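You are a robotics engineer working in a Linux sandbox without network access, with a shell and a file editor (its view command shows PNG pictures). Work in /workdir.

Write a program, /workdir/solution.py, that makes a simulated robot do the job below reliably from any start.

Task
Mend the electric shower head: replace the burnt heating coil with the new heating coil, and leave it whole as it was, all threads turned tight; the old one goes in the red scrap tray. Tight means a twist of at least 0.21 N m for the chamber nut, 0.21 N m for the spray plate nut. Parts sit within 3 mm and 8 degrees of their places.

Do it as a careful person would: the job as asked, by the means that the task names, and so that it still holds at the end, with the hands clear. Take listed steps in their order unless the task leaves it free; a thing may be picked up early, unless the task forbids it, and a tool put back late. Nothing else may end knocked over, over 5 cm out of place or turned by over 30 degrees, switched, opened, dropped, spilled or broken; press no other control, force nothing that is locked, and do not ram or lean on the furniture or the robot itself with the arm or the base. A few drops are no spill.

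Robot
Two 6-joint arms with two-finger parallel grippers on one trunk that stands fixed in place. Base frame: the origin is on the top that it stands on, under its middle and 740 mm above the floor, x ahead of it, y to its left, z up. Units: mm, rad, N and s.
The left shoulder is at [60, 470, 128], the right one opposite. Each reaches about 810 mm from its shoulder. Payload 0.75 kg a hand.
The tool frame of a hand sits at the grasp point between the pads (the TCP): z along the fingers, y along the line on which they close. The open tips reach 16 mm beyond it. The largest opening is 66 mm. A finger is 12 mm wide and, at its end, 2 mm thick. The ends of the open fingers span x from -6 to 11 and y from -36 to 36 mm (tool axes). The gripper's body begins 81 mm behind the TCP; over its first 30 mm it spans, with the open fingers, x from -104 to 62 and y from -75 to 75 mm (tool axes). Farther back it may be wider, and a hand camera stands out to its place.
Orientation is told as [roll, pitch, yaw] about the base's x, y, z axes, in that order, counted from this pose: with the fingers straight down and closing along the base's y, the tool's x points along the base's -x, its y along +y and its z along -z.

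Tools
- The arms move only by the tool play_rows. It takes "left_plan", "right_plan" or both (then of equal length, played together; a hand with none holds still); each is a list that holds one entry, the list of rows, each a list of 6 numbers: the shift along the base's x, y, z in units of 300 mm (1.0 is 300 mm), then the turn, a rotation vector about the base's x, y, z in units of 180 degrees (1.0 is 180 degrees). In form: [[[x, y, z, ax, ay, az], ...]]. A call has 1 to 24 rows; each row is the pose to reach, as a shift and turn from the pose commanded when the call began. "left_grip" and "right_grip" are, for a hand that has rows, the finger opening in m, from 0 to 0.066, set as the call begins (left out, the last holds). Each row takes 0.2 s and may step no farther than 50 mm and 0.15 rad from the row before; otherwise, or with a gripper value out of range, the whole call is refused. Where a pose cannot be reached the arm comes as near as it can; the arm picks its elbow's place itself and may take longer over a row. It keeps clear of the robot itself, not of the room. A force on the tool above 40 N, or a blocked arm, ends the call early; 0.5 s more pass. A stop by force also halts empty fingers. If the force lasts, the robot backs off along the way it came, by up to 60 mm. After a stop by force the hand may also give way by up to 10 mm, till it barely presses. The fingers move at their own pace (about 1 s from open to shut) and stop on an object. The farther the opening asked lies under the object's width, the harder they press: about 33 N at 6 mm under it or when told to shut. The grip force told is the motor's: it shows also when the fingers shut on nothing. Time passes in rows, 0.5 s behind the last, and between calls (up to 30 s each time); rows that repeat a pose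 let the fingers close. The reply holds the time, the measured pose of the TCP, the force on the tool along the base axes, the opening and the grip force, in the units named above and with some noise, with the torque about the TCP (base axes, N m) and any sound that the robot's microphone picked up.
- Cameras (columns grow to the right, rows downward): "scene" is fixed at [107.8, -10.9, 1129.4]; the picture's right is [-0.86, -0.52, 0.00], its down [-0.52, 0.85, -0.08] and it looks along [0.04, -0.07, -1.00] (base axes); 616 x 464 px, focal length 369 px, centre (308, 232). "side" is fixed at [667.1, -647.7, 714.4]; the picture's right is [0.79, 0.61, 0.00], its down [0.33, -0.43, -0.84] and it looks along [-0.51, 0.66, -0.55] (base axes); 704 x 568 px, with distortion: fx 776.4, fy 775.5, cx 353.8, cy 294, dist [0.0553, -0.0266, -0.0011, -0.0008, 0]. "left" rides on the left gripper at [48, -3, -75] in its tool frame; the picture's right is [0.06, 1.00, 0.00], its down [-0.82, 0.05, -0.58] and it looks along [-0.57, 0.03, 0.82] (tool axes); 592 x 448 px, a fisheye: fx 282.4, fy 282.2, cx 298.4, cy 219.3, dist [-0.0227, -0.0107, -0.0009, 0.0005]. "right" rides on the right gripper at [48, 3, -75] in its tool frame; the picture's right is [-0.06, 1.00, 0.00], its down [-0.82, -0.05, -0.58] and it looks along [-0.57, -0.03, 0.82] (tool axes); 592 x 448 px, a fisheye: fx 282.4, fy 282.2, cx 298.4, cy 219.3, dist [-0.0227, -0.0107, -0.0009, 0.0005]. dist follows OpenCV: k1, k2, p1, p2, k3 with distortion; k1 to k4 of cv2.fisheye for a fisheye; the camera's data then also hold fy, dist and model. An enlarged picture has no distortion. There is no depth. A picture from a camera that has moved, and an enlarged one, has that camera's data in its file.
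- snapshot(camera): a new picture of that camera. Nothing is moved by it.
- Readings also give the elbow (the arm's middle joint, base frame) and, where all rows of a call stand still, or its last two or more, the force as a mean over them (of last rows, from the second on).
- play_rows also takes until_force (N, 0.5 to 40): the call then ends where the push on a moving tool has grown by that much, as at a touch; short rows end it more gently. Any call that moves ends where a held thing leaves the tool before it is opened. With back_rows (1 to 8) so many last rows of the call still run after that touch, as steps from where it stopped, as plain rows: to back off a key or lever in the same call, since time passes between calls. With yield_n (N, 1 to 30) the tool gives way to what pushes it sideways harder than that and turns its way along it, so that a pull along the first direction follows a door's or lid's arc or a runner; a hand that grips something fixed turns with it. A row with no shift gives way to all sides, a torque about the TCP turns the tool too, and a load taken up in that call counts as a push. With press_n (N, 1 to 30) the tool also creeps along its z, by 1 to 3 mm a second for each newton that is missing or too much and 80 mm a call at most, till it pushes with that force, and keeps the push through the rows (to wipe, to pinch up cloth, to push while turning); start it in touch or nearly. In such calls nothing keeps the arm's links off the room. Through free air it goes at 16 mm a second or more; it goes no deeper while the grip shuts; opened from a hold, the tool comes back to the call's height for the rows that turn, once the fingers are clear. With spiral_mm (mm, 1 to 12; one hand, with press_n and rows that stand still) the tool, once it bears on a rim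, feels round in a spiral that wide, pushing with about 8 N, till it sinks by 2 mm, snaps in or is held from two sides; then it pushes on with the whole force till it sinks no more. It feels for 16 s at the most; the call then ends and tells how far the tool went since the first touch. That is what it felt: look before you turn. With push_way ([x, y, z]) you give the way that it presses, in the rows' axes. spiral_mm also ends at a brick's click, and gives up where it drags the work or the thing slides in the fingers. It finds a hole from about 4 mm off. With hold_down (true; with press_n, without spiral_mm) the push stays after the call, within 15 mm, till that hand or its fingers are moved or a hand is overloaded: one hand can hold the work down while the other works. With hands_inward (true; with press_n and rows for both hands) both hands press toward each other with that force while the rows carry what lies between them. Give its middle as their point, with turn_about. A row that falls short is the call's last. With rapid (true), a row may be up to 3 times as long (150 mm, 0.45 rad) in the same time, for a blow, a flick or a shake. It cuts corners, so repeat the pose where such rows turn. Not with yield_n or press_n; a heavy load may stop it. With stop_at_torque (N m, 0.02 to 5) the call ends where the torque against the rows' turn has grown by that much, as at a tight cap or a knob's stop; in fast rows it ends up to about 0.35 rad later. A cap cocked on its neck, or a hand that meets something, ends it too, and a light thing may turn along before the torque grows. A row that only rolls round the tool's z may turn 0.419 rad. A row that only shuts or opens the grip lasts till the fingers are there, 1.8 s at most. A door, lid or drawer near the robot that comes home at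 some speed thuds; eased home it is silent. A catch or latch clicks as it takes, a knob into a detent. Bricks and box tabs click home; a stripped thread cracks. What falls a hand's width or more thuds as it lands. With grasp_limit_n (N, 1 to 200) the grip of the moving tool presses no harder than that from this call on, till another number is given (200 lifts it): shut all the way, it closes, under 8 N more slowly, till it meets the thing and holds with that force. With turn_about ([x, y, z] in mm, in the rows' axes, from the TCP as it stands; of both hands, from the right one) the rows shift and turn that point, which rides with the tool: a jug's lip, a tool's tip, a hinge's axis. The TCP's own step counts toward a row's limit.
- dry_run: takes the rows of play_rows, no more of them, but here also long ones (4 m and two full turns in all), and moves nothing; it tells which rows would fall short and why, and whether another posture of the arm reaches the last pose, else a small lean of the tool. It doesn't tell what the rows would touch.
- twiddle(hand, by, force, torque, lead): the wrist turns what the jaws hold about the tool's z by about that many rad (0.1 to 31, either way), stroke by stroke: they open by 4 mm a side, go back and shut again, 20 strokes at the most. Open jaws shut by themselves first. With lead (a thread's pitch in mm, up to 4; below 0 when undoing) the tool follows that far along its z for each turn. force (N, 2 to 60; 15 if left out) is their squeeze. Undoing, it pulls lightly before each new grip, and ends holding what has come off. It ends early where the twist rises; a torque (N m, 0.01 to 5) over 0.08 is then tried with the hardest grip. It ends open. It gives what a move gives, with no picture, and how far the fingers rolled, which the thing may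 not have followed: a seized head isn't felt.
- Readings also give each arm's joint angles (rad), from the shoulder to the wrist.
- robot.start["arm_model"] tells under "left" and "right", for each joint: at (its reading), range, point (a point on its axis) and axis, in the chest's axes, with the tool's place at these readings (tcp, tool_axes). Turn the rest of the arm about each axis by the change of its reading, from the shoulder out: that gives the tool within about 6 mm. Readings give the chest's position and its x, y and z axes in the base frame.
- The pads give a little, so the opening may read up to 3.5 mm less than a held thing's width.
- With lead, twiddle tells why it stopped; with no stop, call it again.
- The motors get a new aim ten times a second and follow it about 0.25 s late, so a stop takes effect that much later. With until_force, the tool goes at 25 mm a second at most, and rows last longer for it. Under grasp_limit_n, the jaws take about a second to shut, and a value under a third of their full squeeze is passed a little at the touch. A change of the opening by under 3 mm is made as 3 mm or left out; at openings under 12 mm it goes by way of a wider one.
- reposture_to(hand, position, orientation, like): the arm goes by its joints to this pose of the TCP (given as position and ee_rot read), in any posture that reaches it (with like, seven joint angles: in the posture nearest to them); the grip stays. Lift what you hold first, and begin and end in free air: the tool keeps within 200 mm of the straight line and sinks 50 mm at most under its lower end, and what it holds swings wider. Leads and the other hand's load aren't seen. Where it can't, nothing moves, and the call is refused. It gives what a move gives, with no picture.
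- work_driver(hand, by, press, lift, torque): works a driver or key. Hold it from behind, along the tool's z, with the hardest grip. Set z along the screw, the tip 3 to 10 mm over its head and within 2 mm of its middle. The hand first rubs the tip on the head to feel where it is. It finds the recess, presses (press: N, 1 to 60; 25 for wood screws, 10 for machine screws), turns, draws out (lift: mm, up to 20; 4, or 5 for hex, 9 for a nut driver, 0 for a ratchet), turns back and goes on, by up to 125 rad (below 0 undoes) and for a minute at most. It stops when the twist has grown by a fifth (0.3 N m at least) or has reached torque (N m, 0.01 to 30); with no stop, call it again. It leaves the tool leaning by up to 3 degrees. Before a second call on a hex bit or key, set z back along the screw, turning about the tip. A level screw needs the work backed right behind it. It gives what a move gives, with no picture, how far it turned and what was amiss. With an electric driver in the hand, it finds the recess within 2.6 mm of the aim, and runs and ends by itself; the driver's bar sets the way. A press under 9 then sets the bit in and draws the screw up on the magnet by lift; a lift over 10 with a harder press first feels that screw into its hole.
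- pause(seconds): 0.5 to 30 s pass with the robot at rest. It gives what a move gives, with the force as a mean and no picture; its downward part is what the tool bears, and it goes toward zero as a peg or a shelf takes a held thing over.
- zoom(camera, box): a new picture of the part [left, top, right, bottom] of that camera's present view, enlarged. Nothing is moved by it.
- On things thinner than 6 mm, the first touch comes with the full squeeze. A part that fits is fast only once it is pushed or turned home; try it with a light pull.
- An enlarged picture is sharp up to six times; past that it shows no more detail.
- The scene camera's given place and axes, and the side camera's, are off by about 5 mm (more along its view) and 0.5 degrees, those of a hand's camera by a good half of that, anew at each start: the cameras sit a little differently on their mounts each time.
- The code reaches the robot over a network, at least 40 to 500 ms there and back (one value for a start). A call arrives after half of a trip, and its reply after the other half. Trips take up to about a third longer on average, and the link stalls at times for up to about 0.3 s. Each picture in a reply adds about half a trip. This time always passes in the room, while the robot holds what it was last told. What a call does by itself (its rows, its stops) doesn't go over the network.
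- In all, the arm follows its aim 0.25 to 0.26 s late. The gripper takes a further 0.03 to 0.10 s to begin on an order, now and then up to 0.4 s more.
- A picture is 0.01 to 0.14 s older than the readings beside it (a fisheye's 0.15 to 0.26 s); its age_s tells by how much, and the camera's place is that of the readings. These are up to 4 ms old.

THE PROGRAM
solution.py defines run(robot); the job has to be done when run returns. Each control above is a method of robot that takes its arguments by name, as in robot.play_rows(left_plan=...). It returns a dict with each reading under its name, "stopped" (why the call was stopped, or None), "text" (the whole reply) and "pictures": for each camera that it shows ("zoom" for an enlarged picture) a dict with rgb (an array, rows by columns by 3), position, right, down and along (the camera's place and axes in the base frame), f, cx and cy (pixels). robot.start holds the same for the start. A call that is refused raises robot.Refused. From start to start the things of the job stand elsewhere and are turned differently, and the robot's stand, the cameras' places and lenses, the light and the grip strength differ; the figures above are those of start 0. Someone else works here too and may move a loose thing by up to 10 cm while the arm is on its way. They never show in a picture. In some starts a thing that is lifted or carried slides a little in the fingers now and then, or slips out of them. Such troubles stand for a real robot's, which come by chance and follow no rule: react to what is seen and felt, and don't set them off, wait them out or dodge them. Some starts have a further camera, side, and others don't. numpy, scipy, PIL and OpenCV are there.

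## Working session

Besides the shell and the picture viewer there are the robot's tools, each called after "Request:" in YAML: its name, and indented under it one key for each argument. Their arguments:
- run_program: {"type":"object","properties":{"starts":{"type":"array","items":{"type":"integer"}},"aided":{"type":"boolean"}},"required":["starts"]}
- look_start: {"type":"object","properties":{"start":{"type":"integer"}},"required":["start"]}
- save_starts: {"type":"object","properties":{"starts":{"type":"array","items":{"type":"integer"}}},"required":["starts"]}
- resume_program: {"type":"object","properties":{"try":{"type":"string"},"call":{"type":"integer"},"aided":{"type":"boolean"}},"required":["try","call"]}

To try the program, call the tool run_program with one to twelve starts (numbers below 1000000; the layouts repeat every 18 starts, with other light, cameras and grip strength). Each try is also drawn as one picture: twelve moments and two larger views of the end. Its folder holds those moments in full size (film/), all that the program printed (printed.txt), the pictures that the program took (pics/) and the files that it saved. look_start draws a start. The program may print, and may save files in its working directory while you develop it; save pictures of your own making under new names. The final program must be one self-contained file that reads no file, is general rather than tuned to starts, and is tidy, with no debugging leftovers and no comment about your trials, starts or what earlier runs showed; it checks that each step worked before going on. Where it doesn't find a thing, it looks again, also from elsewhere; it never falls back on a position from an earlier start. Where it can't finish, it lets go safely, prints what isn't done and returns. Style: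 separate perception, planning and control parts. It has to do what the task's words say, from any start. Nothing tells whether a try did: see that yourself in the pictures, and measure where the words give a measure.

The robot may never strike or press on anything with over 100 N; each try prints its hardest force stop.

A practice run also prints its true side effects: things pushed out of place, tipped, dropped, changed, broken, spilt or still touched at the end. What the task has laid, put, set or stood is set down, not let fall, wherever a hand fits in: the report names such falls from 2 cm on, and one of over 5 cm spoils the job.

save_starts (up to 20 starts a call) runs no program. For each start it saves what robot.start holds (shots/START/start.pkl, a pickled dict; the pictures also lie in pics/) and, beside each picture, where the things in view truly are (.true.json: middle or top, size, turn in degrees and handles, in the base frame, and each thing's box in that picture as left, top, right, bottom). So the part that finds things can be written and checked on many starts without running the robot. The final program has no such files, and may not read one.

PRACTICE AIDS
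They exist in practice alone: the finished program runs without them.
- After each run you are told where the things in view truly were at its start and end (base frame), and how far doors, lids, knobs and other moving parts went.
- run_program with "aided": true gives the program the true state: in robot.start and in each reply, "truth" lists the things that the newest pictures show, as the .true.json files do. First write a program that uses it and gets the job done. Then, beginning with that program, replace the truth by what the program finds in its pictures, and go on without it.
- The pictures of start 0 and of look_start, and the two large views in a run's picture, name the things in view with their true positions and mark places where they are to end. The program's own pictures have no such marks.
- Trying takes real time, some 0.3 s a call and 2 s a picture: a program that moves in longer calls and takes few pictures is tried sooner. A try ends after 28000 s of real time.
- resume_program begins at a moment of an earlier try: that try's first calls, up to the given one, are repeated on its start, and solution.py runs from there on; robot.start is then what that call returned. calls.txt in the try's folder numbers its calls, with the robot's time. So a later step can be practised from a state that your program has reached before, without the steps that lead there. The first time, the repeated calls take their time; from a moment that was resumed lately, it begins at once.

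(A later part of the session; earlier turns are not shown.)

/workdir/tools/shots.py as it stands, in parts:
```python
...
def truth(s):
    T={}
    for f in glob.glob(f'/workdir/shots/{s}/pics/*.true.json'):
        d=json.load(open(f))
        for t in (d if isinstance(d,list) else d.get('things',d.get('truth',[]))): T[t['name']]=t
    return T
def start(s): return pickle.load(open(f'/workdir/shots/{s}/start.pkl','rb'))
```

```bash
cd /workdir && cat exp/e11.py exp/e12.py exp/e13.py; cat tools/lib.py tools/shots.py tools/mont.py tools/aimat.py; cat runs/018_start3/trace.txt | cut -c1-260 | head -120
```

```text
JL=[]
_play=Arm.play
def _lp(self,aims,grip=None,**o):
    q0,a0=self.q.copy(),self.aim.copy(); r=_play(self,aims,grip,**o); JL.append((self.side,q0,a0,np.array(aims),self.q.copy(),self.width)); return r
Arm.play=_lp
def stud():
    T=REC.truth['burnt heating coil'] if 'burnt heating coil' in REC.truth and REC.n-REC.truth['burnt heating coil']['n']<3 else None
    for n in ('spray plate','spreader bowl','heating chamber','burnt heating coil'):
        T=REC.truth.get(n)
        if T and REC.n-T.get('n',0)<3 and T['centre'][2]>40 and T['foot_top_z'][0]>15: return at_height(T['centre'],0)
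def unscrew(L,c,z,n):
    f=L.facing(c)
    goto(L,Pose(at_height(c,165),tool_axes(f-2.8)),tries=1); goto(L,Pose(at_height(c,z),tool_axes(f-2.8)),pace=8,tries=5)
    for k in range(n):
        L.grip(0,200); z0=L.pose.p
        L.bear_down(8); L.roll(2.8); say('stroke',z0,*rd(L))
        L.bear_down(0); L.grip(44)
        if k==n-1: break
        L.roll(-2.8)
        L.settle(Pose(at_height(c,z+0.89*(k+1)),tool_axes(f-2.8)),across=1,height=1.5,tries=3)
    L.roll(0)
def takeoff(L,c,z,top,spot,zdown,force,go=True):
    f=L.facing(c)
    if go:
        L.move(Pose(at_height(L.pose.p,max(170,L.pose.p[2])),L.pose.R)); goto(L,Pose(at_height(c,170),tool_axes(f)),tries=0); L.look(); c=stud()
        goto(L,Pose(at_height(c,160),tool_axes(f)),tries=1); goto(L,Pose(at_height(c,z),tool_axes(f)),pace=8,tries=4)
    L.grip(0,force); say('hold',*rd(L)); L.look()
    p=L.pose; L.move(p.shifted(UP*15),pace=4); L.move(Pose(at_height(p.p,top),p.R),pace=8); v=L.look(); L.look(v.box_round(L.pose.p-UP*10,35)); tall()
    spot=np.array([*spot,0.]); carry(L,Pose(spot+UP*zdown,tool_axes(L.facing(spot))),top)
    L.grip(66); L.move(L.pose.shifted(UP*60),pace=10); L.play([L.aim]); v=L.look(); L.look(v.box_round(spot+UP*10,60)); tall()
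def experiment(robot):
  try:
    L=Arm(robot,'left'); Rr=Arm(robot,'right'); park(Rr); park(L)
    robot.snapshot(camera='scene')
    T=robot.truth['spray plate']
    plate=Pose(at_height(T['centre'],PLATE_TOP),turn(UP*np.radians(T['yaw'])))
    plate=survey(L,plate,0.3); L.move(Pose(at_height(L.pose.p,260),L.pose.R)); park(L)
    survey(Rr,plate,0.3); Rr.move(Pose(at_height(Rr.pose.p,240),Rr.pose.R)); park(Rr)
    c=at_height(plate.p,0)
    if c[0]>200: spots=[(200,370),(125,165),(245,420),(250,150),(170,500)]
    elif c[1]>120: spots=[(170,170),(270,200),(150,290),(230,100),(260,320)]
    else: spots=[(140,150),(250,200),(130,260),(215,105),(240,320)]
    L.move(Pose(at_height(c,230),tool_axes(L.facing(c))))
    unscrew(L,c,135.5,8); takeoff(L,c,0,175,spots[0],18,15,False)
    takeoff(L,c,123.5,180,spots[1],33,20)
    takeoff(L,c,107.5,205,spots[2],61,20)
    L.move(Pose(at_height(L.pose.p,180),L.pose.R)); L.move(Pose(at_height(c,180),tool_axes(L.facing(c)))); L.look(); c=stud()
    unscrew(L,c,91,7); takeoff(L,c,0,170,spots[3],18,15,False)
    takeoff(L,c,74,200,spots[4],52,15)
    L.move(Pose(at_height(L.pose.p,180),L.pose.R)); L.move(Pose(at_height(c,180),tool_axes(L.facing(c)))); L.look(); c=stud(); tall()
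    stash('coil',(L,Rr,c))
  finally:
    _pk.dump(JL,open('joints.pkl','wb'))

AIMS={'right': [-0.04140762259297731, -0.31528262247535116, 1.5276659249882372, 0.04252736580560568, 1.9259437429541422, -0.027582909696000087], 'left': [1.7235088882378318, -0.05452426099439002, 2.0642696118702326, -0.03715094775619048, 1.0967807046949003, -2.83421236268287]}
def experiment(robot):
    L,Rr,c=restore(); L._read(robot.start); L.aim=np.array(AIMS['left']); REC.n=229
    c=np.array([19,158,0.])
    home=L.pose
    L.move(Pose(at_height(home.p,165),home.R),pace=8)
    log=[]
    def step(d,rows=1):
        a=L.aim+d; L.play([a+[0,0,0,0,0,0.02],a]); log.append((REC.t,L.aim.copy(),L.q.copy()))
    way=np.array([0.3,1,-1,0.3,0.5,0.3])
    for sgn,n,size in [(1,3,0.016),(1,10,0.002),(-1,2,0.016),(-1,10,0.002),(1,1,0.033),(0,1,0),(-1,1,0.036),(0,1,0)]:
        for k in range(n): step(sgn*size*way)
    _pk.dump(log,open('id.pkl','wb'))
    goto(L,home.shifted(UP*20),tries=2); goto(L,Pose(at_height(c,92),home.R),pace=6,tries=5)
    L.grip(0,200); say('grip',*rd(L)); z0=L.pose.p[2]
    def steps(tag,d,n):
        out=[]; q0=L.q[5]
        for k in range(n):
            L.roll(L.aim[5]+d); out.append('%.0f/%.0f'%((L.aim-L.q)[5]*1000,(L.q[5]-q0)*1000))
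            if z0-L.pose.p[2]>2.5: break
        say(tag,' '.join(out),'F %.1f T %.2f'%(L.reply['left_force'][2],L.twist),'sink %.1f'%(z0-L.pose.p[2]),L.width,t1('chamber nut')[:2],t1('shower head body')[:2])
    L.bear_down(8); steps('undo',0.015,8)
    L.roll(L.q[5]); L.bear_down(12); steps('undo',0.015,8); steps('undo',0.05,4)
    L.roll(L.q[5]); L.bear_down(16); steps('undo',0.015,8); steps('undo',0.05,4); steps('undo',0.2,5)
    L.look()

def experiment(robot):
    L=Arm(robot,'left'); rng=np.random.default_rng(1); out=[]
    for k in range(12):
        c=np.array([rng.uniform(100,230),rng.uniform(0,300),0]); f=L.facing(c)
        pitch=0.9 if k>=10 else 0
        R=tool_axes(f+rng.choice([0,-2.8])*(k<10),pitch)
        if k==0: L.move(Pose(at_height(c,260),R),pace=40)
        top=Pose(at_height(c,215),R); L.move(top,pace=40) if abs(wrap(bearing(R[:,1])-bearing(L.pose.R[:,1])))<2 or True else 0
        g=Pose(at_height(c,175),R); L.move(g,pace=10); e=[]
        for j in range(4):
            m=L.pose.p-g.p; e.append('%.1f/%.1f'%(norm(m[:2]),m[2]))
            if j<3: L.nudge(g)
        e.append('|')
        for j in range(2):
            g=g.shifted(-UP*4); L.nudge(g); m=L.pose.p-g.p; e.append('%.1f/%.1f'%(norm(m[:2]),m[2]))
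        say(' '.join(e),'lean %.0f'%(1000*angle_between(L.pose.axis,g.axis)),(L.slack*1000).round().ravel())
import glob, json, pickle, numpy as np
from PIL import Image
np.set_printoptions(suppress=True, precision=2, linewidth=200)
for _f in sorted(glob.glob('/workdir/src/*.py')): exec(compile(open(_f).read(), _f, 'exec'))
def load(path):
    p=json.load(open(path.replace('.png','.json'))); p['rgb']=np.array(Image.open(path).convert('RGB')); return p
def told(r,side):
    roll,pitch,yaw=r[side+'_ee_rot']
    return Pose(r[side+'_position'],turn([0,0,yaw])@turn([0,pitch,0])@turn([roll,0,0])@FINGERS_DOWN)
import json,os
exec(open('/workdir/tools/lib.py').read())
def truth(s):
    T={}
    for f in glob.glob(f'/workdir/shots/{s}/pics/*.true.json'):
        d=json.load(open(f))
        for t in (d if isinstance(d,list) else d.get('things',d.get('truth',[]))): T[t['name']]=t
    return T
def start(s): return pickle.load(open(f'/workdir/shots/{s}/start.pkl','rb'))
import sys
from PIL import Image, ImageDraw
def mont(files,out,cols=3,scale=1.0):
    ims=[Image.open(f).convert('RGB') for f in files]
    if scale!=1: ims=[im.resize((int(im.width*scale),int(im.height*scale)),Image.LANCZOS) for im in ims]
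    w=max(i.width for i in ims);h=max(i.height for i in ims)
    rows=(len(ims)+cols-1)//cols
    M=Image.new('RGB',(w*cols,h*rows))
    for j,im in enumerate(ims):
        ImageDraw.Draw(im).text((5,5),files[j].split('/')[-1],fill=(255,0,255))
        M.paste(im,((j%cols)*w,(j//cols)*h))
    M.save(out)
if __name__=='__main__':
    mont(sys.argv[4:],sys.argv[1],int(sys.argv[2]),float(sys.argv[3]))
import pickle,numpy as np,sys
def aims(run,call):
    D=pickle.load(open(f'runs/{run}/log.pkl','rb')); J=pickle.load(open(f'runs/{run}/joints.pkl','rb'))
    plays=[x for x in D['log'] if x[1]=='play_rows']; i=0; out={}
    for side,q0,a0,a,q,w in J:
        i+=int(np.ceil(len(a)/24))
        if plays[i-1][0]>call: break
        out[side]=a[-1].tolist()
    return out
if __name__=='__main__': print(aims(sys.argv[1],int(sys.argv[2])))
[9 12s] 81 [ 46.11 145.32 108.33] [ 44.   149.99 105.  ] 0.05 [-0.77  0.08  0.16  1.54  0.55  0.05] [ 0.3   0.42 -0.76] [ 0.04  0.   -0.01] [0.58 0.45 1.09]
[13 17s] 83 [ 47.26 150.37 104.85] [ 43.99 150.   105.  ] 0.06 [-0.51  0.1   0.13  1.55  0.49  0.39] [ 0.18 -0.2  -0.73] [ 0.01  0.1  -0.03] [1.39 1.77 1.01]
[17 22s] 83 [ 44.33 149.07 105.15] [ 43.99 149.99 105.  ] 0.06 [-0.48  0.24  0.29  1.58  0.14  2.27] [ 0.22  0.71 -0.7 ] [-0.02  0.03 -0.06] [ 1.31  1.12 -0.47]
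[21 26s] 80 [ 44.   150.13 104.69] [ 43.99 149.97 105.  ] 0.06 [-0.47  0.33  0.19  1.57  0.1   2.28] [0.25 1.45 0.  ] [ 0.01  0.06 -0.07] [1.23 1.19 0.19]
[24 29s] 84 [ 44.1  149.89 105.01] [ 43.98 149.94 105.  ] 0.08 [-0.44  0.39  0.22  1.53  0.02  2.17] [0.25 1.65 0.52] [-0.03  0.08 -0.06] [1.2  1.09 0.23]
[27 32s] 80 [ 43.88 150.61 104.29] [ 43.98 149.91 105.  ] 0.11 [-0.87  0.37 -0.03  2.1   0.27  2.34] [ 0.43  1.88 -1.  ] [-0.27  0.15 -0.06] [1.   0.46 0.05]
[30 35s] 83 [ 44.12 149.84 104.76] [ 43.97 149.89 105.  ] 0.11 [-0.87  0.37  0.    2.1   0.21  2.36] [ 0.43  1.93 -0.83] [-0.27  0.18 -0.06] [ 0.95  0.44 -0.04]
[37 50s] 59 [ 47.74 138.59 103.81] [ 43.97 149.88 105.  ] 0.09 [ 1.1   0.15  0.05 -1.9  -2.26 -0.35] [-0.22  0.23 -0.57] [ 0.04 -0.01 -0.01] [-0.33  0.33  0.82]
[41 54s] 44 [ 42.74 149.08 105.27] [ 43.98 149.87 105.  ] 0.10 [ 1.02  0.2   0.   -1.83 -2.05 -0.16] [-0.23  1.1  -0.38] [ 0.06 -0.14 -0.02] [0.1  1.27 0.54]
[43 58s]   <play_rows>  ["right hand out of reach, approached as far as the arm can: row 5 (row 5: the arm would meet the robot's body; short by 0.0 mm and 0.401 rad)"]
[45 58s] 43 [ 43.6  149.66 105.18] [ 43.98 149.85 105.  ] 0.10 [ 1.35  0.25  0.03 -1.9  -2.06  1.46] [-0.29  1.19 -0.31] [ 0.04 -0.13  0.02] [0.16 1.1  0.06]
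[49 63s] 50 [ 44.3  148.66 104.94] [ 43.99 149.84 105.  ] 0.15 [ 1.52  0.32 -0.35 -2.08 -1.78  1.91] [-0.32  0.86  0.46] [ 0.05 -0.15  0.03] [0.18 1.17 2.44]
[52 66s] 64 [ 44.45 149.1  105.26] [ 43.99 149.83 105.  ] 0.18 [ 1.38  0.36 -0.1  -2.03 -2.08  1.28] [-0.29  0.66  1.92] [ 0.08 -0.2   0.01] [0.31 1.37 2.24]
[55 69s] 56 [ 44.03 149.4  104.91] [ 43.99 149.82 105.  ] 0.21 [ 1.31  0.36 -0.36 -1.93 -1.77  1.19] [-0.28  0.94  0.11] [ 0.06 -0.24  0.01] [0.4  1.32 1.65]
[56 71s]   <play_rows>  ["right hand out of reach, approached as far as the arm can: row 5 (row 5: the arm would meet the robot's body; short by 3.0 mm and 0.035 rad)"]
[58 72s] 54 [ 44.05 149.29 104.94] [ 44.  149.8 105. ] 0.19 [ 1.37  0.43 -0.71 -2.02 -1.35  1.28] [-0.3   1.37 -1.85] [ 0.05 -0.34  0.01] [0.59 1.31 0.9 ]
[65 92s] goto [ 43.97 149.89 165.  ] first [ 1.56 -0.75  0.58] then [ 0.11  1.42 -0.24] tilt 0.36 False 1 slack [-3.  4.  4. -3. -6. -9. -3. 16. 14.  3.  4. -1.]
[70 99s] goto [ 43.97 149.89 135.5 ] first [ 0.86 -1.48  1.61] then [ 0.17 -0.28 -0.36] tilt 0.23 True 4 slack [ -8.   5.  -3.  -7.  -6. -12.  -3.  18.  16.   1.   5.  -3.]
[74 106s] stroke [ 43.84 149.37 135.58] [ 43.15 149.77 135.88] w 27.8 F [ 0.  -1.2 13. ] T [ 0.1  -0.08 -0.03] q6 2.778 lean 0.82
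[84 124s] stroke [ 43.69 146.76 137.55] [ 40.14 145.99 136.73] w 27.8 F [-0.8 -1.7  5.6] T [-0.36  0.03 -0.03] q6 2.787 lean 1.54
[92 138s] stroke [ 41.23 148.22 138.91] [ 40.73 148.29 138.95] w 27.4 F [-0.6 -1.5 11. ] T [-0.02  0.06 -0.05] q6 2.782 lean 0.25
[102 156s] stroke [ 42.24 147.56 141.04] [ 40.26 147.29 141.02] w 27.8 F [-1.2 -1.7 10. ] T [0.16 0.06 0.  ] q6 2.784 lean 0.88
[112 173s] stroke [ 41.91 148.97 140.85] [ 40.32 148.38 140.94] w 27.8 F [-0.1 -4.4 10.1] T [ 0.05  0.11 -0.02] q6 2.789 lean 0.34
[120 187s] stroke [ 41.98 150.11 140.82] [ 44.85 151.53 140.6 ] w 27.8 F [ 0.9 -2.4 12.6] T [-0.04  0.17 -0.03] q6 2.781 lean 0.55
[131 205s] stroke [ 44.37 151.17 140.85] [ 44.56 151.35 140.87] w 27.8 F [-1.5 -1.8 13.7] T [ 0.01  0.13 -0.04] q6 2.779 lean 0.63
[140 221s] stroke [ 44.68 150.65 141.26] [ 44.37 151.14 141.08] w 27.8 F [-0.8 -1.7 11.5] T [0.14 0.16 0.  ] q6 2.787 lean 0.51
[145 229s] hold [ 44.69 151.01 140.8 ] w 28.9 F [-0.33 -3.41  0.06] T [0.02 0.   0.02] q6 -0.010 lean 0.38
[150 232s]    truth shower head body {'centre': [67.0, 151.0, 64.0], 'size': [120.0, 166.0, 128.0], 'yaw': -90.0, 'tilt': 0, 'foot_top_z': [0.0, 128.0]}
[150 232s]    truth spreader bowl {'centre': [44.0, 151.0, 74.0], 'size': [110.0, 110.0, 55.0], 'yaw': -90.0, 'tilt': 0, 'foot_top_z': [46.0, 101.0]}
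[150 232s]    truth spray plate {'centre': [44.0, 151.0, 103.0], 'size': [110.0, 110.0, 26.0], 'yaw': -90.0, 'tilt': 0, 'foot_top_z': [90.0, 116.0]}
[150 232s]    truth new heating coil {'centre': [74.0, -270.0, 29.0], 'size': [38.0, 36.0, 40.0], 'yaw': -75.0, 'tilt': 0, 'foot_top_z': [9.0, 49.0]}
[150 232s]    truth spray plate nut {'centre': [44.0, 150.0, 162.0], 'size': [30.0, 29.0, 14.0], 'yaw': -45.0, 'tilt': 0, 'foot_top_z': [155.0, 169.0]}
[161 247s]    truth shower head body {'centre': [42.0, 154.0, 64.0], 'size': [120.0, 166.0, 128.0], 'yaw': -101.0, 'tilt': 0, 'foot_top_z': [0.0, 128.0]}
[161 247s]    truth spreader bowl {'centre': [19.0, 159.0, 74.0], 'size': [110.0, 110.0, 55.0], 'yaw': -101.0, 'tilt': 0, 'foot_top_z': [46.0, 101.0]}
[161 247s]    truth spray plate {'centre': [18.0, 158.0, 103.0], 'size': [110.0, 110.0, 26.0], 'yaw': -101.0, 'tilt': 0, 'foot_top_z': [90.0, 116.0]}
[161 247s]    truth new heating coil {'centre': [74.0, -270.0, 29.0], 'size': [38.0, 36.0, 40.0], 'yaw': -75.0, 'tilt': 0, 'foot_top_z': [9.0, 49.0]}
[161 247s]    truth spray plate nut {'centre': [179.0, 165.0, 7.0], 'size': [30.0, 29.0, 14.0], 'yaw': -25.0, 'tilt': 0, 'foot_top_z': [0.0, 14.0]}
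[163 251s] goto [ 43.97 149.89 170.  ] first [-10.06   0.68   1.12] then [-10.06   0.68   1.12] tilt 0.05 False 0 slack [-29.  -2.  -8.  -7.  -5. -12.  -2.  14.  21.   4.   2.  -1.]
[166 253s] goto [ 18. 158. 160.] first [-6.8   4.2  -2.87] then [ 1.44 -0.96  0.86] tilt 0.20 False 1 slack [-23.  -2.  -2.  -7.  -5. -11.  -4.  14.  20.   4.   3.  -1.]
[171 260s] goto [ 18.  158.  123.5] first [-4.26  2.7  -1.8 ] then [-4.13  1.13 -1.06] tilt 0.30 False 4 slack [-17.  -2.   3.  -3.  -3. -10.  -4.  15.  20.   2.  -1.  -4.]
[173 263s] hold [ 17.26 158.83 122.52] w 38.1 F [ 1.52 -4.64 -0.15] T [-0.18  0.1   0.  ] q6 0.048 lean 0.47
[178 267s]    truth shower head body {'centre': [41.0, 154.0, 64.0], 'size': [120.0, 166.0, 128.0], 'yaw': -100.0, 'tilt': 0, 'foot_top_z': [0.0, 128.0]}
[178 267s]    truth spreader bowl {'centre': [18.0, 159.0, 74.0], 'size': [110.0, 110.0, 55.0], 'yaw': -100.0, 'tilt': 0, 'foot_top_z': [46.0, 101.0]}
[178 267s]    truth spray plate {'centre': [14.0, 160.0, 162.0], 'size': [110.0, 110.0, 26.0], 'yaw': -101.0, 'tilt': 1, 'foot_top_z': [148.0, 176.0]}
[178 267s]    truth new heating coil {'centre': [74.0, -270.0, 29.0], 'size': [38.0, 36.0, 40.0], 'yaw': -75.0, 'tilt': 0, 'foot_top_z': [9.0, 49.0]}
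[178 267s]    truth spray plate nut {'centre': [179.0, 165.0, 7.0], 'size': [30.0, 29.0, 14.0], 'yaw': -25.0, 'tilt': 0, 'foot_top_z': [0.0, 14.0]}
[189 284s]    truth shower head body {'centre': [41.0, 154.0, 64.0], 'size': [120.0, 166.0, 128.0], 'yaw': -100.0, 'tilt': 0, 'foot_top_z': [0.0, 128.0]}
[189 284s]    truth spreader bowl {'centre': [18.0, 159.0, 74.0], 'size': [110.0, 110.0, 55.0], 'yaw': -100.0, 'tilt': 0, 'foot_top_z': [46.0, 101.0]}
[189 284s]    truth spray plate {'centre': [269.0, 198.0, 13.0], 'size': [110.0, 110.0, 26.0], 'yaw': -55.0, 'tilt': 0, 'foot_top_z': [0.0, 26.0]}
[189 284s]    truth new heating coil {'centre': [74.0, -270.0, 29.0], 'size': [38.0, 36.0, 40.0], 'yaw': -75.0, 'tilt': 0, 'foot_top_z': [9.0, 49.0]}
[189 284s]    truth spray plate nut {'centre': [179.0, 165.0, 7.0], 'size': [30.0, 29.0, 14.0], 'yaw': -25.0, 'tilt': 0, 'foot_top_z': [0.0, 14.0]}
[191 289s] goto [ 43.97 149.89 170.  ] first [-1.41  2.02  0.34] then [-1.41  2.02  0.34] tilt 0.04 False 0 slack [-9.  2. -4. -0. -6. -8. -0. 26. 18.  1.  5. -4.]
[194 292s] goto [ 18. 159. 160.] first [-1.12  2.06  2.18] then [ 0.73  0.25 -1.12] tilt 0.34 False 1 slack [-7. -1. -4. -0. -6. -7. -2. 23. 18.  1.  6. -6.]
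[199 299s] goto [ 18.  159.  107.5] first [ 0.58  1.75 -2.28] then [-0.08  0.03  0.1 ] tilt 0.48 True 4 slack [-10.  -0.   1.  -0.  -2. -14.  -2.  23.  15.   6.   4.  -6.]
[201 302s] hold [ 18.34 158.86 107.66] w 27.0 F [-0.01 -2.93  0.03] T [-0.17  0.07  0.  ] q6 0.044 lean 0.62
[206 307s]    truth shower head body {'centre': [41.0, 154.0, 64.0], 'size': [120.0, 166.0, 128.0], 'yaw': -100.0, 'tilt': 0, 'foot_top_z': [0.0, 128.0]}
[206 307s]    truth spreader bowl {'centre': [18.0, 160.0, 170.0], 'size': [110.0, 110.0, 55.0], 'yaw': -100.0, 'tilt': 0, 'foot_top_z': [143.0, 198.0]}
[206 307s]    truth spray plate {'centre': [269.0, 198.0, 13.0], 'size': [110.0, 110.0, 26.0], 'yaw': -55.0, 'tilt': 0, 'foot_top_z': [0.0, 26.0]}
[206 307s]    truth new heating coil {'centre': [74.0, -270.0, 29.0], 'size': [38.0, 36.0, 40.0], 'yaw': -75.0, 'tilt': 0, 'foot_top_z': [9.0, 49.0]}
[206 307s]    truth spray plate nut {'centre': [179.0, 165.0, 7.0], 'size': [30.0, 29.0, 14.0], 'yaw': -25.0, 'tilt': 0, 'foot_top_z': [0.0, 14.0]}
[217 322s]    truth shower head body {'centre': [41.0, 154.0, 64.0], 'size': [120.0, 166.0, 128.0], 'yaw': -100.0, 'tilt': 0, 'foot_top_z': [0.0, 128.0]}
[217 322s]    truth spreader bowl {'centre': [150.0, 290.0, 28.0], 'size': [110.0, 110.0, 55.0], 'yaw': -70.0, 'tilt': 0, 'foot_top_z': [0.0, 55.0]}
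[217 322s]    truth spray plate {'centre': [269.0, 198.0, 13.0], 'size': [110.0, 110.0, 26.0], 'yaw': -55.0, 'tilt': 0, 'foot_top_z': [0.0, 26.0]}
[217 322s]    truth new heating coil {'centre': [74.0, -270.0, 29.0], 'size': [38.0, 36.0, 40.0], 'yaw': -75.0, 'tilt': 0, 'foot_top_z': [9.0, 49.0]}
[217 322s]    truth spray plate nut {'centre': [179.0, 165.0, 7.0], 'size': [30.0, 29.0, 14.0], 'yaw': -25.0, 'tilt': 0, 'foot_top_z': [0.0, 14.0]}
[217 322s]    truth heating chamber {'centre': [19.0, 158.0, 47.0], 'size': [49.0, 49.0, 50.0], 'yaw': -100.0, 'tilt': 0, 'foot_top_z': [22.0, 72.0]}
[217 322s]    truth chamber nut {'centre': [19.0, 158.0, 78.0], 'size': [32.0, 30.0, 12.0], 'yaw': -100.0, 'tilt': 0, 'foot_top_z': [72.0, 83.0]}
[223 335s] goto [ 19. 158. 165.] first [-0.21  0.93 -4.31] then [ 1.   -0.44 -1.39] tilt 0.55 False 1 slack [-10.  -1.   3.   0.  -1.  -9.  -7.  14.  16.   1.   1.  -9.]
[229 344s] goto [ 19. 158.  91.] first [ 0.29  1.06 -0.04] then [-0.31 -0.2   1.  ] tilt 0.15 False 5 slack [-10.  -2.   5.  -2.  -4.  -9.  -7.  20.  16.   2.   2.  -4.]
[233 352s] stroke [ 19.18 157.7   92.1 ] [ 17.65 160.16  90.2 ] w 29.6 F [0.  0.7 8.1] T [ 0.09  0.   -0.36] q6 2.751 lean 0.64
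[243 369s]   <play_rows> stopped in row 14 (left hand): the held thing left the tool; the commanded pose is now the measured one ['stopped in row 14 (left hand): the held thing left the tool; the commanded pose is now the measured one']
[243 369s] stroke [ 18.91 156.68  93.49] [ 16.35 156.28  92.6 ] w 0.0 F [-1.1  0.2 -0.9] T [ 0.14 -0.05 -0.07] q6 2.204 lean 0.73
[252 386s] stroke [ 17.96 157.99  93.41] [ 19.14 160.66  87.22] w 0.0 F [-0.1  1.7  1.5] T [0.   0.06 0.05] q6 2.786 lean 1.18
[259 400s] stroke [ 18.67 157.6   94.78] [ 20.04 160.54  89.51] w 0.0 F [-0.8 -0.3  2. ] T [ 0.05 -0.04 -0.01] q6 2.787 lean 0.72
[268 417s] stroke [ 18.79 157.02  92.37] [ 20.95 161.13  85.27] w 0.0 F [ 0.2  3.9 -0.1] T [-0.17  0.08  0.  ] q6 2.798 lean 1.51
[275 431s] stroke [ 18.85 157.58  96.1 ] [ 17.11 161.86  90.52] w 0.0 F [-0.1 -1.   1.6] T [ 0.   -0.05 -0.03] q6 2.792 lean 0.92
[282 446s] stroke [ 20.04 157.7   98.06] [ 20.19 161.98  91.09] w 0.0 F [ 1.1  5.7 -1.1] T [-0.24 -0.04 -0.01] q6 2.787 lean 1.08
[286 454s] hold [ 20.18 160.08  90.85] w 0.4 F [-0.33 -3.66  0.47] T [0.2  0.04 0.01] q6 0.002 lean 0.51
[291 458s]    truth shower head body {'centre': [24.0, 127.0, 64.0], 'size': [120.0, 166.0, 128.0], 'yaw': 20.0, 'tilt': 0, 'foot_top_z': [0.0, 128.0]}
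[291 458s]    truth spreader bowl {'centre': [150.0, 290.0, 28.0], 'size': [110.0, 110.0, 55.0], 'yaw': -70.0, 'tilt': 0, 'foot_top_z': [0.0, 55.0]}
[291 458s]    truth spray plate {'centre': [269.0, 198.0, 13.0], 'size': [110.0, 110.0, 26.0], 'yaw': -55.0, 'tilt': 0, 'foot_top_z': [0.0, 26.0]}
[291 458s]    truth new heating coil {'centre': [74.0, -270.0, 29.0], 'size': [38.0, 36.0, 40.0], 'yaw': -75.0, 'tilt': 0, 'foot_top_z': [9.0, 49.0]}
[291 458s]    truth spray plate nut {'centre': [179.0, 165.0, 7.0], 'size': [30.0, 29.0, 14.0], 'yaw': -25.0, 'tilt': 0, 'foot_top_z': [0.0, 14.0]}
[291 458s]    truth heating chamber {'centre': [31.0, 105.0, 47.0], 'size': [49.0, 49.0, 50.0], 'yaw': 20.0, 'tilt': 0, 'foot_top_z': [22.0, 72.0]}
[291 458s]    truth chamber nut {'centre': [31.0, 105.0, 78.0], 'size': [32.0, 30.0, 12.0], 'yaw': 21.0, 'tilt': 0, 'foot_top_z': [72.0, 83.0]}
[300 471s]    truth shower head body {'centre': [24.0, 127.0, 64.0], 'size': [120.0, 166.0, 128.0], 'yaw': 20.0, 'tilt': 0, 'foot_top_z': [0.0, 128.0]}
[300 471s]    truth spreader bowl {'centre': [150.0, 290.0, 28.0], 'size': [110.0, 110.0, 55.0], 'yaw': -70.0, 'tilt': 0, 'foot_top_z': [0.0, 55.0]}
[300 471s]    truth spray plate {'centre': [269.0, 198.0, 13.0], 'size': [110.0, 110.0, 26.0], 'yaw': -55.0, 'tilt': 0, 'foot_top_z': [0.0, 26.0]}
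[300 471s]    truth new heating coil {'centre': [74.0, -270.0, 29.0], 'size': [38.0, 36.0, 40.0], 'yaw': -75.0, 'tilt': 0, 'foot_top_z': [9.0, 49.0]}
[300 471s]    truth spray plate nut {'centre': [179.0, 165.0, 7.0], 'size': [30.0, 29.0, 14.0], 'yaw': -25.0, 'tilt': 0, 'foot_top_z': [0.0, 14.0]}
[300 471s]    truth heating chamber {'centre': [31.0, 105.0, 47.0], 'size': [49.0, 49.0, 50.0], 'yaw': 20.0, 'tilt': 0, 'foot_top_z': [22.0, 72.0]}
[300 471s]    truth chamber nut {'centre': [31.0, 105.0, 78.0], 'size': [32.0, 30.0, 12.0], 'yaw': 21.0, 'tilt': 0, 'foot_top_z': [72.0, 83.0]}
[302 476s] goto [ 19. 158. 170.] first [-1.15  1.79  2.66] then [-1.15  1.79  2.66] tilt 0.49 False 0 slack [-12.   2.  11.   2. -18.  -6.  -5.  18.  28.   7.  -6.  -4.]
[305 479s] goto [ 31. 105. 160.] first [1.77 2.45 2.14] then [-0.57 -1.24  0.72] tilt 0.13 False 1 slack [-12.  -5.  11.   2. -18.  -6.  -7.  18.  31.   7.  -5.  -4.]
[306 482s]   <play_rows>  ["left hand out of reach, approached as far as the arm can: row 10 (row 10: the arm would meet the robot's body; short by 8.0 mm and 0.0 rad)"]
[307 483s]   <play_rows>  ["left hand out of reach, approached as far as the arm can: row 1 (row 1: the arm would meet the robot's body; short by 12.0 mm and 0.0 rad)"]
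[307 483s] goto [ 31. 105.  74.] first [-0.6  -1.08 15.32] then [-0.39 -1.27 14.52] tilt 0.34 False 1 slack [-12.  -5.  11.   2. -18.  -6.  -7.  18.  31.   7.  -5.  -4.]
[309 487s] hold [ 31.73 103.32  87.82] w 31.1 F [-0.03 -1.18  3.81] T [ 0.02 -0.05 -0.01] q6 -0.089 lean 0.21
[314 493s]    truth shower head body {'centre': [23.0, 129.0, 171.0], 'size': [120.0, 166.0, 128.0], 'yaw': 18.0, 'tilt': 3, 'foot_top_z': [102.0, 240.0]}
[314 493s]    truth spreader bowl {'centre': [150.0, 290.0, 28.0], 'size': [110.0, 110.0, 55.0], 'yaw': -70.0, 'tilt': 0, 'foot_top_z': [0.0, 55.0]}
[314 493s]    truth spray plate {'centre': [269.0, 198.0, 13.0], 'size': [110.0, 110.0, 26.0], 'yaw': -55.0, 'tilt': 0, 'foot_top_z': [0.0, 26.0]}
[314 493s]    truth new heating coil {'centre': [74.0, -270.0, 29.0], 'size': [38.0, 36.0, 40.0], 'yaw': -75.0, 'tilt': 0, 'foot_top_z': [9.0, 49.0]}
[314 493s]    truth spray plate nut {'centre': [179.0, 165.0, 7.0], 'size': [30.0, 29.0, 14.0], 'yaw': -25.0, 'tilt': 0, 'foot_top_z': [0.0, 14.0]}
[314 493s]    truth heating chamber {'centre': [30.0, 106.0, 155.0], 'size': [49.0, 49.0, 50.0], 'yaw': 18.0, 'tilt': 3, 'foot_top_z': [128.0, 181.0]}
[314 493s]    truth chamber nut {'centre': [30.0, 108.0, 185.0], 'size': [32.0, 30.0, 12.0], 'yaw': 19.0, 'tilt': 3, 'foot_top_z': [179.0, 192.0]}
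[317 500s]   <play_rows> stopped in row 10 (left hand): the force on the tool passed its limit at 46 N (the readings are from after the stop); the commanded pose is now the measured one ['stops so far: 1, the hardest at 46 N', 'stopped in row 10 (left hand): t
[318 502s]   <play_rows> stopped in row 3 (left hand): the force on the tool passed its limit at 46 N (the readings are from after the stop); the commanded pose is now the measured one ['stops so far: 2, the hardest at 46 N', 'stopped in row 3 (left hand): the
[319 503s]   <play_rows> stopped in row 3 (left hand): the force on the tool passed its limit at 46 N (the readings are from after the stop); the commanded pose is now the measured one ['stops so far: 3, the hardest at 46 N', 'stopped in row 3 (left hand): the
[320 504s]   <play_rows>  ['stops so far: 3, the hardest at 46 N']
[321 506s]   <play_rows>  ['stops so far: 3, the hardest at 46 N']
[322 507s]   <play_rows>  ['stops so far: 3, the hardest at 46 N']
[324 507s]    truth shower head body {'centre': [234.0, 339.0, 64.0], 'size': [120.0, 166.0, 128.0], 'yaw': 70.0, 'tilt': 0, 'foot_top_z': [0.0, 128.0]}
[324 507s]    truth spreader bowl {'centre': [147.0, 289.0, 28.0], 'size': [110.0, 110.0, 55.0], 'yaw': -69.0, 'tilt': 0, 'foot_top_z': [0.0, 55.0]}
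[324 507s]    truth spray plate {'centre': [269.0, 198.0, 13.0], 'size': [110.0, 110.0, 26.0], 'yaw': -55.0, 'tilt': 0, 'foot_top_z': [0.0, 26.0]}
[324 507s]    truth new heating coil {'centre': [74.0, -270.0, 29.0], 'size': [38.0, 36.0, 40.0], 'yaw': -75.0, 'tilt': 0, 'foot_top_z': [9.0, 49.0]}
[324 507s]    truth spray plate nut {'centre': [179.0, 165.0, 7.0], 'size': [30.0, 29.0, 14.0], 'yaw': -25.0, 'tilt': 0, 'foot_top_z': [0.0, 14.0]}
[324 507s]    truth heating chamber {'centre': [256.0, 331.0, 47.0], 'size': [49.0, 49.0, 50.0], 'yaw': 70.0, 'tilt': 0, 'foot_top_z': [22.0, 72.0]}
[324 507s]    truth chamber nut {'centre': [256.0, 331.0, 78.0], 'size': [32.0, 30.0, 12.0], 'yaw': 71.0, 'tilt': 0, 'foot_top_z': [72.0, 83.0]}
[325 509s]   <play_rows>  ['stops so far: 3, the hardest at 46 N']
[326 512s]   <play_rows>  ['stops so far: 3, the hardest at 46 N']
```

View /workdir/start0/pics/000_scene.png

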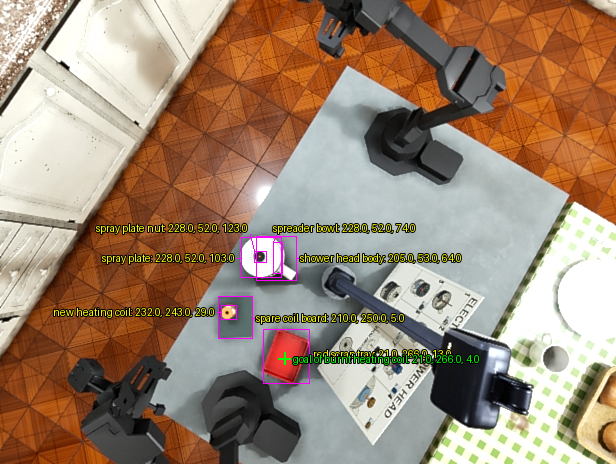

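View /workdir/start0/pics/000_side.png

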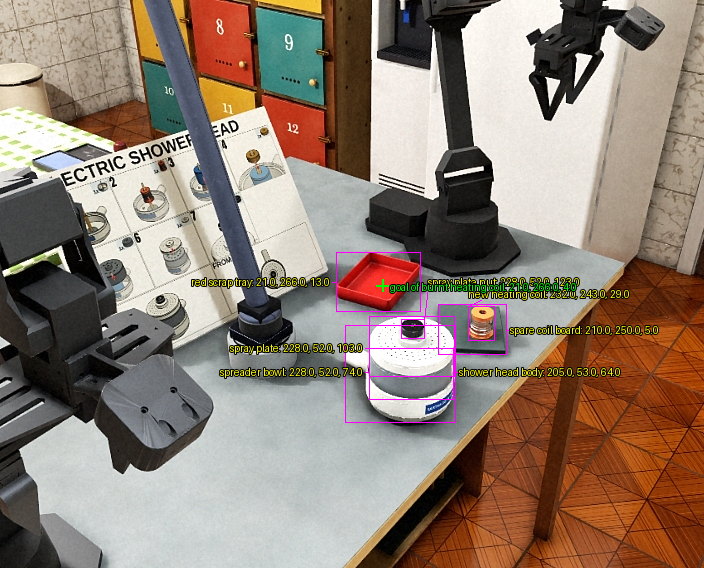

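```bash
cd /workdir && cat > v/lay.py <<'E'
exec(open('/workdir/tools/shots.py').read())
for s in range(18):
    T=truth(s); st=start(s)
    c=T['spray plate']['centre']; 
    g=lambda n:T.get(n,{})
    lf=[t for n,t in T.items() if 'leaflet' in n]
    print(s,'stud',c[:2],'pipe',(g('shower head body').get('yaw')+90+180)%360-180,'| tray',g('red scrap tray').get('centre')[:2],g('red scrap tray').get('yaw'),'| board',g('spare coil board').get('centre')[:2],g('spare coil board').get('yaw'),'| coil',g('new heating coil').get('centre'),g('new heating coil').get('tilt'),'| leaf',[(t['centre'][:2],t['yaw']) for t in lf],'sh',np.array(st['arm_model']['left']['point'][1]).round(),list(st['pictures']))
print(list(T))
E
python3 v/lay.py; python3 tools/mont.py v/all.png 6 0.5 $(for s in $(seq 0 17); do ls shots/$s/pics/*scene.png; done)
```

```text
0 stud [228.0, 52.0] pipe 178.0 | tray [21.0, 266.0] 100.0 | board [210.0, 250.0] 123.0 | coil [232.0, 243.0, 29.0] 0 | leaf [] sh [ 60. 470.   0.] ['scene', 'right', 'left', 'side']
1 stud [101.0, 134.0] pipe -7.0 | tray [215.0, -243.0] -104.0 | board [57.0, -195.0] -59.0 | coil [88.0, -242.0, 29.0] 0 | leaf [([439.0, 50.0], -103.0)] sh [ 60. 470.   0.] ['scene', 'right', 'left', 'side']
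2 stud [135.0, 7.0] pipe 15.0 | tray [234.0, -273.0] -101.0 | board [71.0, -230.0] -108.0 | coil [30.0, -317.0, 17.0] 93 | leaf [([442.0, -99.0], -91.0)] sh [ 60. 470.   0.] ['scene', 'right', 'left', 'side']Traceback (most recent call last):
  File "/workdir/v/lay.py", line 7, in <module>
    print(s,'stud',c[:2],'pipe',(g('shower head body').get('yaw')+90+180)%360-180,'| tray',g('red scrap tray').get('centre')[:2],g('red scrap tray').get('yaw'),'| board',g('spare coil board').get('centre')[:2],g('spare coil board').get('yaw'),'| coil',g('new heating coil').get('centre'),g('new heating coil').get('tilt'),'| leaf',[(t['centre'][:2],t['yaw']) for t in lf],'sh',np.array(st['arm_model']['left']['point'][1]).round(),list(st['pictures']))
                                                                                                                                                                          ~~~~~~~~~~~~~~~~~~~~~~~~~~~~~~~~~~~^^^^
TypeError: 'NoneType' object is not subscriptable
```

View /workdir/v/all.png

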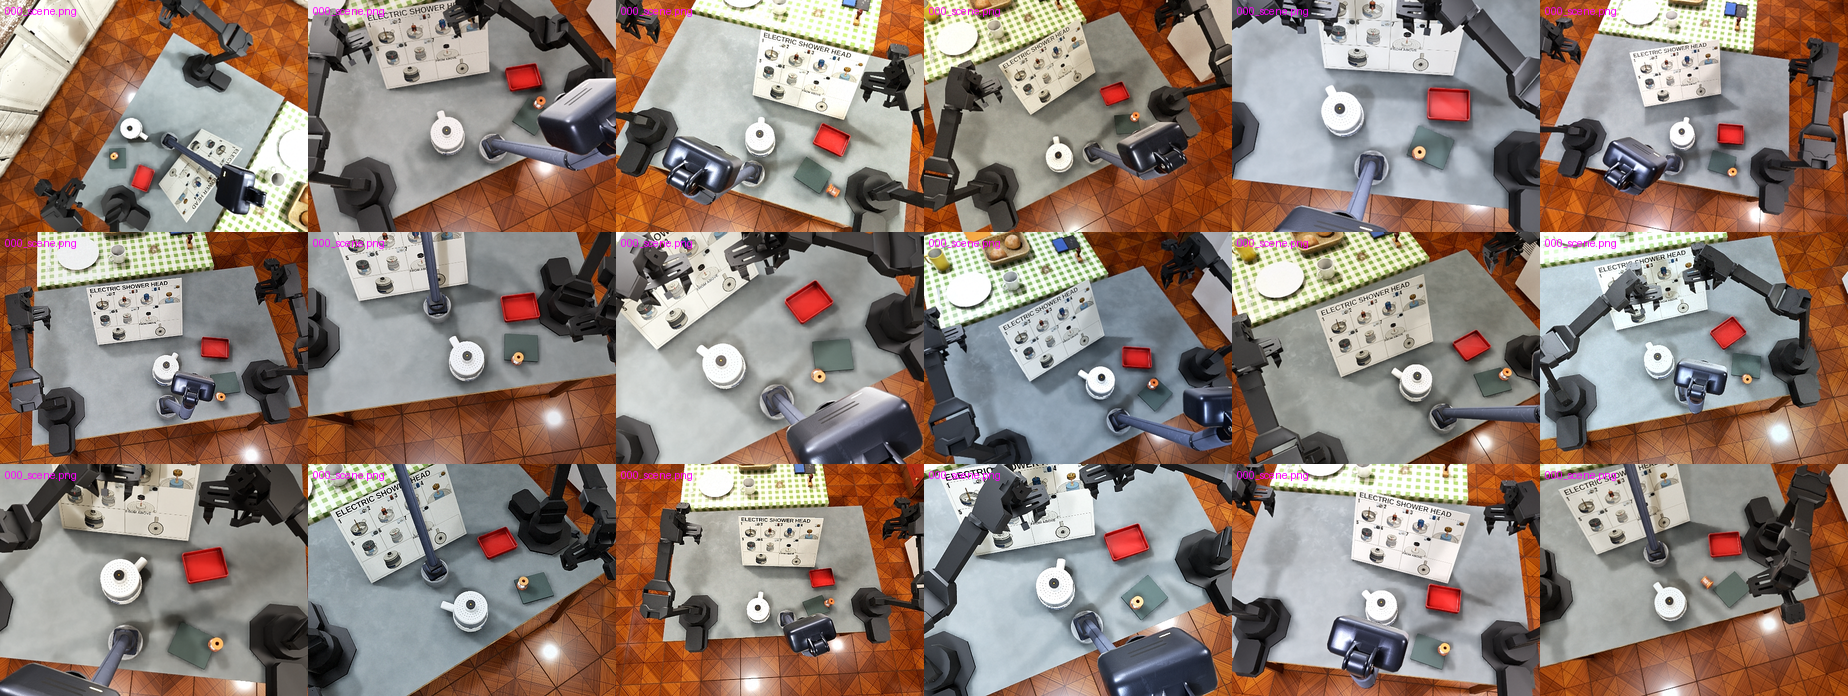

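```bash
cd /workdir && cat > v/lay.py <<'E'
exec(open('/workdir/tools/shots.py').read())
for s in range(18):
    T=truth(s); st=start(s)
    c=T['spray plate']['centre']; 
    g=lambda n:T.get(n,{'centre':[0,0,0]})
    lf=[t for n,t in T.items() if 'leaflet' in n]
    print(s,'stud',c[:2],'pipe',(g('shower head body').get('yaw')+90+180)%360-180,'| tray',g('red scrap tray').get('centre')[:2],g('red scrap tray').get('yaw'),'| board',g('spare coil board').get('centre')[:2],g('spare coil board').get('yaw'),'| coil',g('new heating coil').get('centre'),g('new heating coil').get('tilt'),'| leaf',[(t['centre'][:2],t['yaw']) for t in lf],len(st['pictures']))
print(st['arm_model']['left'])
E
python3 v/lay.py | sed 's/\.0//g'; cat runs/018_start3/trace.txt | tail -5 | cut -c1-300; ls runs/019_start3 runs/020_start3; cat runs/019_start3/trace.txt | cut -c1-400
```

```text
0 stud [228, 52] pipe 178 | tray [21, 266] 100 | board [210, 250] 123 | coil [232, 243, 29] 0 | leaf [] 4
1 stud [101, 134] pipe -7 | tray [215, -243] -104 | board [57, -195] -59 | coil [88, -242, 29] 0 | leaf [([439, 50], -103)] 4
2 stud [135, 7] pipe 15 | tray [234, -273] -101 | board [71, -230] -108 | coil [30, -317, 17] 93 | leaf [([442, -99], -91)] 4
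3 stud [44, 150] pipe -13 | tray [235, -245] -95 | board [0, 0] None | coil [74, -270, 29] 0 | leaf [([452, 7], -79)] 4
4 stud [146, 102] pipe 34 | tray [222, -216] -87 | board [83, -172] -107 | coil [59, -136, 29] 0 | leaf [([412, -14], -87)] 4
5 stud [137, -22] pipe -1 | tray [202, -253] -85 | board [0, 0] None | coil [11, -281, 29] 0 | leaf [] 4
6 stud [159, -17] pipe -36 | tray [257, -274] -104 | board [77, -283] -90 | coil [12, -241, 25] 21 | leaf [] 4
7 stud [225, 76] pipe -160 | tray [35, 303] 90 | board [187, 279] 79 | coil [232, 254, 29] 0 | leaf [] 4
8 stud [157, 96] pipe 27 | tray [251, -237] -81 | board [59, -224] -111 | coil [17, -149, 25] 19 | leaf [([460, 94], -75)] 4
9 stud [170, 2] pipe 32 | tray [226, -216] -118 | board [0, 0] None | coil [82, -212, 29] 0 | leaf [([452, 87], -79)] 4
10 stud [155, 30] pipe 26 | tray [215, -277] -86 | board [41, -261] -101 | coil [41, -314, 29] 0 | leaf [] 4
11 stud [138, 92] pipe 20 | tray [234, -221] -64 | board [77, -266] -108 | coil [14, -250, 25] 19 | leaf [([449, 60], -86)] 4
12 stud [174, 32] pipe -34 | tray [266, -220] -74 | board [13, -197] -110 | coil [20, -262, 29] 0 | leaf [([449, 46], -91)] 4
13 stud [208, 23] pipe -142 | tray [9, 274] 83 | board [237, 283] 74 | coil [208, 249, 29] 0 | leaf [] 4
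14 stud [52, 145] pipe -9 | tray [232, -218] -85 | board [0, 0] None | coil [84, -239, 25] 23 | leaf [] 4
15 stud [146, 47] pipe -31 | tray [218, -235] -93 | board [21, -215] -73 | coil [12, -178, 29] 0 | leaf [([422, 38], -101)] 4
16 stud [145, 16] pipe 46 | tray [228, -221] -95 | board [0, 0] None | coil [26, -224, 29] 0 | leaf [([434, -51], -100)] 4
17 stud [223, 10] pipe -158 | tray [25, 286] 81 | board [215, 262] 116 | coil [165, 170, 17] 93 | leaf [] 4
{'at': [0.63792, -0.11938, 00017, 1.28561, -00087, 1.98898, 0.6353], 'range': [[-35433, 35433], [-1.81514, 1.22173], [0, 0], [03491, 3.10669], [-35433, 35433], [-1.8326, 2.19911], [-35433, 35433]], 'point': [[60, 470, -48], [60, 470, 0], [60, 470, 0], [78.8, 456.1, 305], [226.5, 346.6, 383.7], [300.3, 291.9, 423.1], [299.2, 292.8, 318.4]], 'axis': [[0, 0, -1], [0.5955, 0.8034, 0], [0, 0, 0], [0.5955, 0.8034, 0], [-0.7385, 0.5474, -0.3936], [0.5952, 0.8036, 0008], [0105, -0087, 0.9999]], 'slides': [False, False, False, False, False, False, False], 'tcp': [298.3, 293.6, 223.4], 'tool_axes': [[-1, 0014, 0097], [0015, 1, 0087], [-0097, 0087, -0.9999]]}
[327 512s]    truth new heating coil {'centre': [74.0, -270.0, 29.0], 'size': [38.0, 36.0, 40.0], 'yaw': -75.0, 'tilt': 0, 'foot_top_z': [9.0, 49.0]}
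[327 512s]    truth spray plate nut {'centre': [179.0, 165.0, 7.0], 'size': [30.0, 29.0, 14.0], 'yaw': -25.0, 'tilt': 0, 'foot_top_z': [0.0, 14.0]}
[327 512s]    truth heating chamber {'centre': [256.0, 331.0, 47.0], 'size': [49.0, 49.0, 50.0], 'yaw': 70.0, 'tilt': 0, 'foot_top_z': [22.0, 72.0]}
[327 512s]    truth chamber nut {'centre': [256.0, 331.0, 78.0], 'size': [32.0, 30.0, 12.0], 'yaw': 71.0, 'tilt': 0, 'foot_top_z': [72.0, 83.0]}
[327 512s] == stash coil
runs/019_start3:
calls.txt
film
film.png
id.pkl
log.pkl
printed.txt
solution.py
trace.txt

runs/020_start3:
calls.txt
film
film.png
id.pkl
log.pkl
pics
printed.txt
solution.py
trace.txt
[229 344s] [256. 331.   0.] [ 18.89 157.7   92.  ] w 65.9 F [-1.  -1.9 -3.4] T [-0.16  0.09  0.02] q6 -2.844 lean 0.15
[281 393s] goto [ 18.89 157.7  112.  ] first [-1.   -2.57  1.44] then [ 0.54  0.66 -0.17] tilt 0.34 False 2 slack [-10.   3.   2.  -3. -12. -12.  -5.  19.  44.   7.   0.   2.]
[281 393s] Traceback (most recent call last):
  File "solution.py", line 572, in run
    experiment(REC)
    ~~~~~~~~~~^^^^^
  File "solution.py", line 648, in experiment
    goto(L,home.shifted(UP*20),tries=2); goto(L,Pose(at_height(c,92),home.R),pace=6,tries=5)
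                                         ~~~~^^^^^^^^^^^^^^^^^^^^^^^^^^^^^^^^^^^^^^^^^^^^^^^
  File "solution.py", line 607, in goto
    arm.move(goal,pace=pace); n=REC.n; e0=arm.pose.p-goal.p
    ~~~~~~~~^^^^^^^^^^^^^^^^
  File "solution.py", line 461, in move
    raise Trouble(f"the {self.side} hand can't reach {poses[-1].p.round()}")
<run_path>.Trouble: the left hand can't reach [256. 331.  92.]
```

```bash
cd /workdir && for r in 011 012 013 014 016 017; do echo $r $(ls runs/${r}_start2/pics/*.png | xargs -n1 basename | tr '\n' ' '); done; echo; ls runs/018_start0/pics/*.png | xargs -n1 basename | tr '\n' ' '
```

```text
011 151_left.png 159_left.png 165_left.png 166_zoom.png 169_left.png 170_zoom.png 173_left.png 174_zoom.png 179_left.png 180_zoom.png 183_left.png 184_zoom.png 187_left.png 188_zoom.png 189_left.png 208_left.png 210_left.png 212_left.png 219_left.png 222_left.png 227_left.png 228_zoom.png 231_left.png 232_zoom.png 235_left.png 236_zoom.png
012 238_zoom.png 250_left.png 252_left.png 254_left.png 260_left.png 263_left.png 267_left.png 268_zoom.png 272_left.png 273_zoom.png 276_left.png 277_zoom.png 280_left.png 281_zoom.png 284_left.png 285_zoom.png 288_left.png 289_zoom.png
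013 291_zoom.png 316_left.png 326_left.png 334_left.png 346_left.png 356_left.png 367_left.png 379_left.png 385_left.png 387_left.png 390_left.png 395_left.png 398_left.png 402_left.png 403_zoom.png 406_left.png 407_zoom.png 410_left.png 411_zoom.png
014 292_zoom.png 306_left.png 308_left.png 310_left.png 312_left.png 314_left.png 316_left.png 318_left.png 320_left.png 322_left.png 324_left.png 327_left.png 329_left.png 331_left.png 333_left.png 335_left.png 337_left.png 339_left.png 341_left.png 343_left.png 345_left.png 347_left.png 349_left.png 352_left.png 354_left.png 356_left.png 358_left.png 360_left.png 362_left.png 364_left.png 366_left.png 368_left.png 370_left.png 372_left.png 374_left.png 376_left.png 378_left.png 380_left.png 383_left.png 385_left.png 387_left.png 389_left.png 391_left.png 393_left.png 395_left.png 397_left.png 399_left.png 401_left.png 403_left.png 405_left.png 407_left.png 409_left.png
016 413_zoom.png 421_left.png 424_left.png 426_left.png 433_left.png 436_left.png 440_left.png 441_zoom.png 445_left.png 446_zoom.png 449_left.png 450_zoom.png 453_left.png 454_zoom.png 464_left.png 466_left.png 469_left.png 476_left.png 479_left.png 480_zoom.png 483_left.png 484_zoom.png 488_left.png 489_zoom.png 492_left.png 493_zoom.png 497_left.png 498_zoom.png 501_left.png 502_zoom.png
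017 000_left.png 000_right.png 000_scene.png 000_side.png 007_zoom.png 013_zoom.png 019_zoom.png 024_right.png 027_right.png 028_zoom.png 029_zoom.png 030_zoom.png

000_left.png 000_right.png 000_scene.png 000_side.png 006_scene.png 011_left.png 014_left.png 019_left.png 024_left.png 027_left.png 031_left.png 034_left.png 043_right.png 048_right.png 053_right.png 057_right.png 061_right.png 064_right.png 068_right.png 162_left.png 166_left.png 167_zoom.png 178_left.png 179_zoom.png 182_left.png 193_left.png 197_left.png 198_zoom.png 209_left.png 210_zoom.png 213_left.png 224_left.png 227_left.png 228_zoom.png 238_left.png 239_zoom.png 242_left.png 320_left.png 323_left.png 324_zoom.png 335_left.png 336_zoom.png 339_left.png 348_left.png 351_left.png 352_zoom.png 362_left.png 363_zoom.png 366_left.png 
```

```bash
cd /workdir && python3 tools/mont.py v/m.png 4 0.75 runs/016_start2/pics/{441,446,480,489,493,498}_zoom.png runs/017_start2/pics/{007,013,019,028,029,030}_zoom.png
```

```text
(no output)
```

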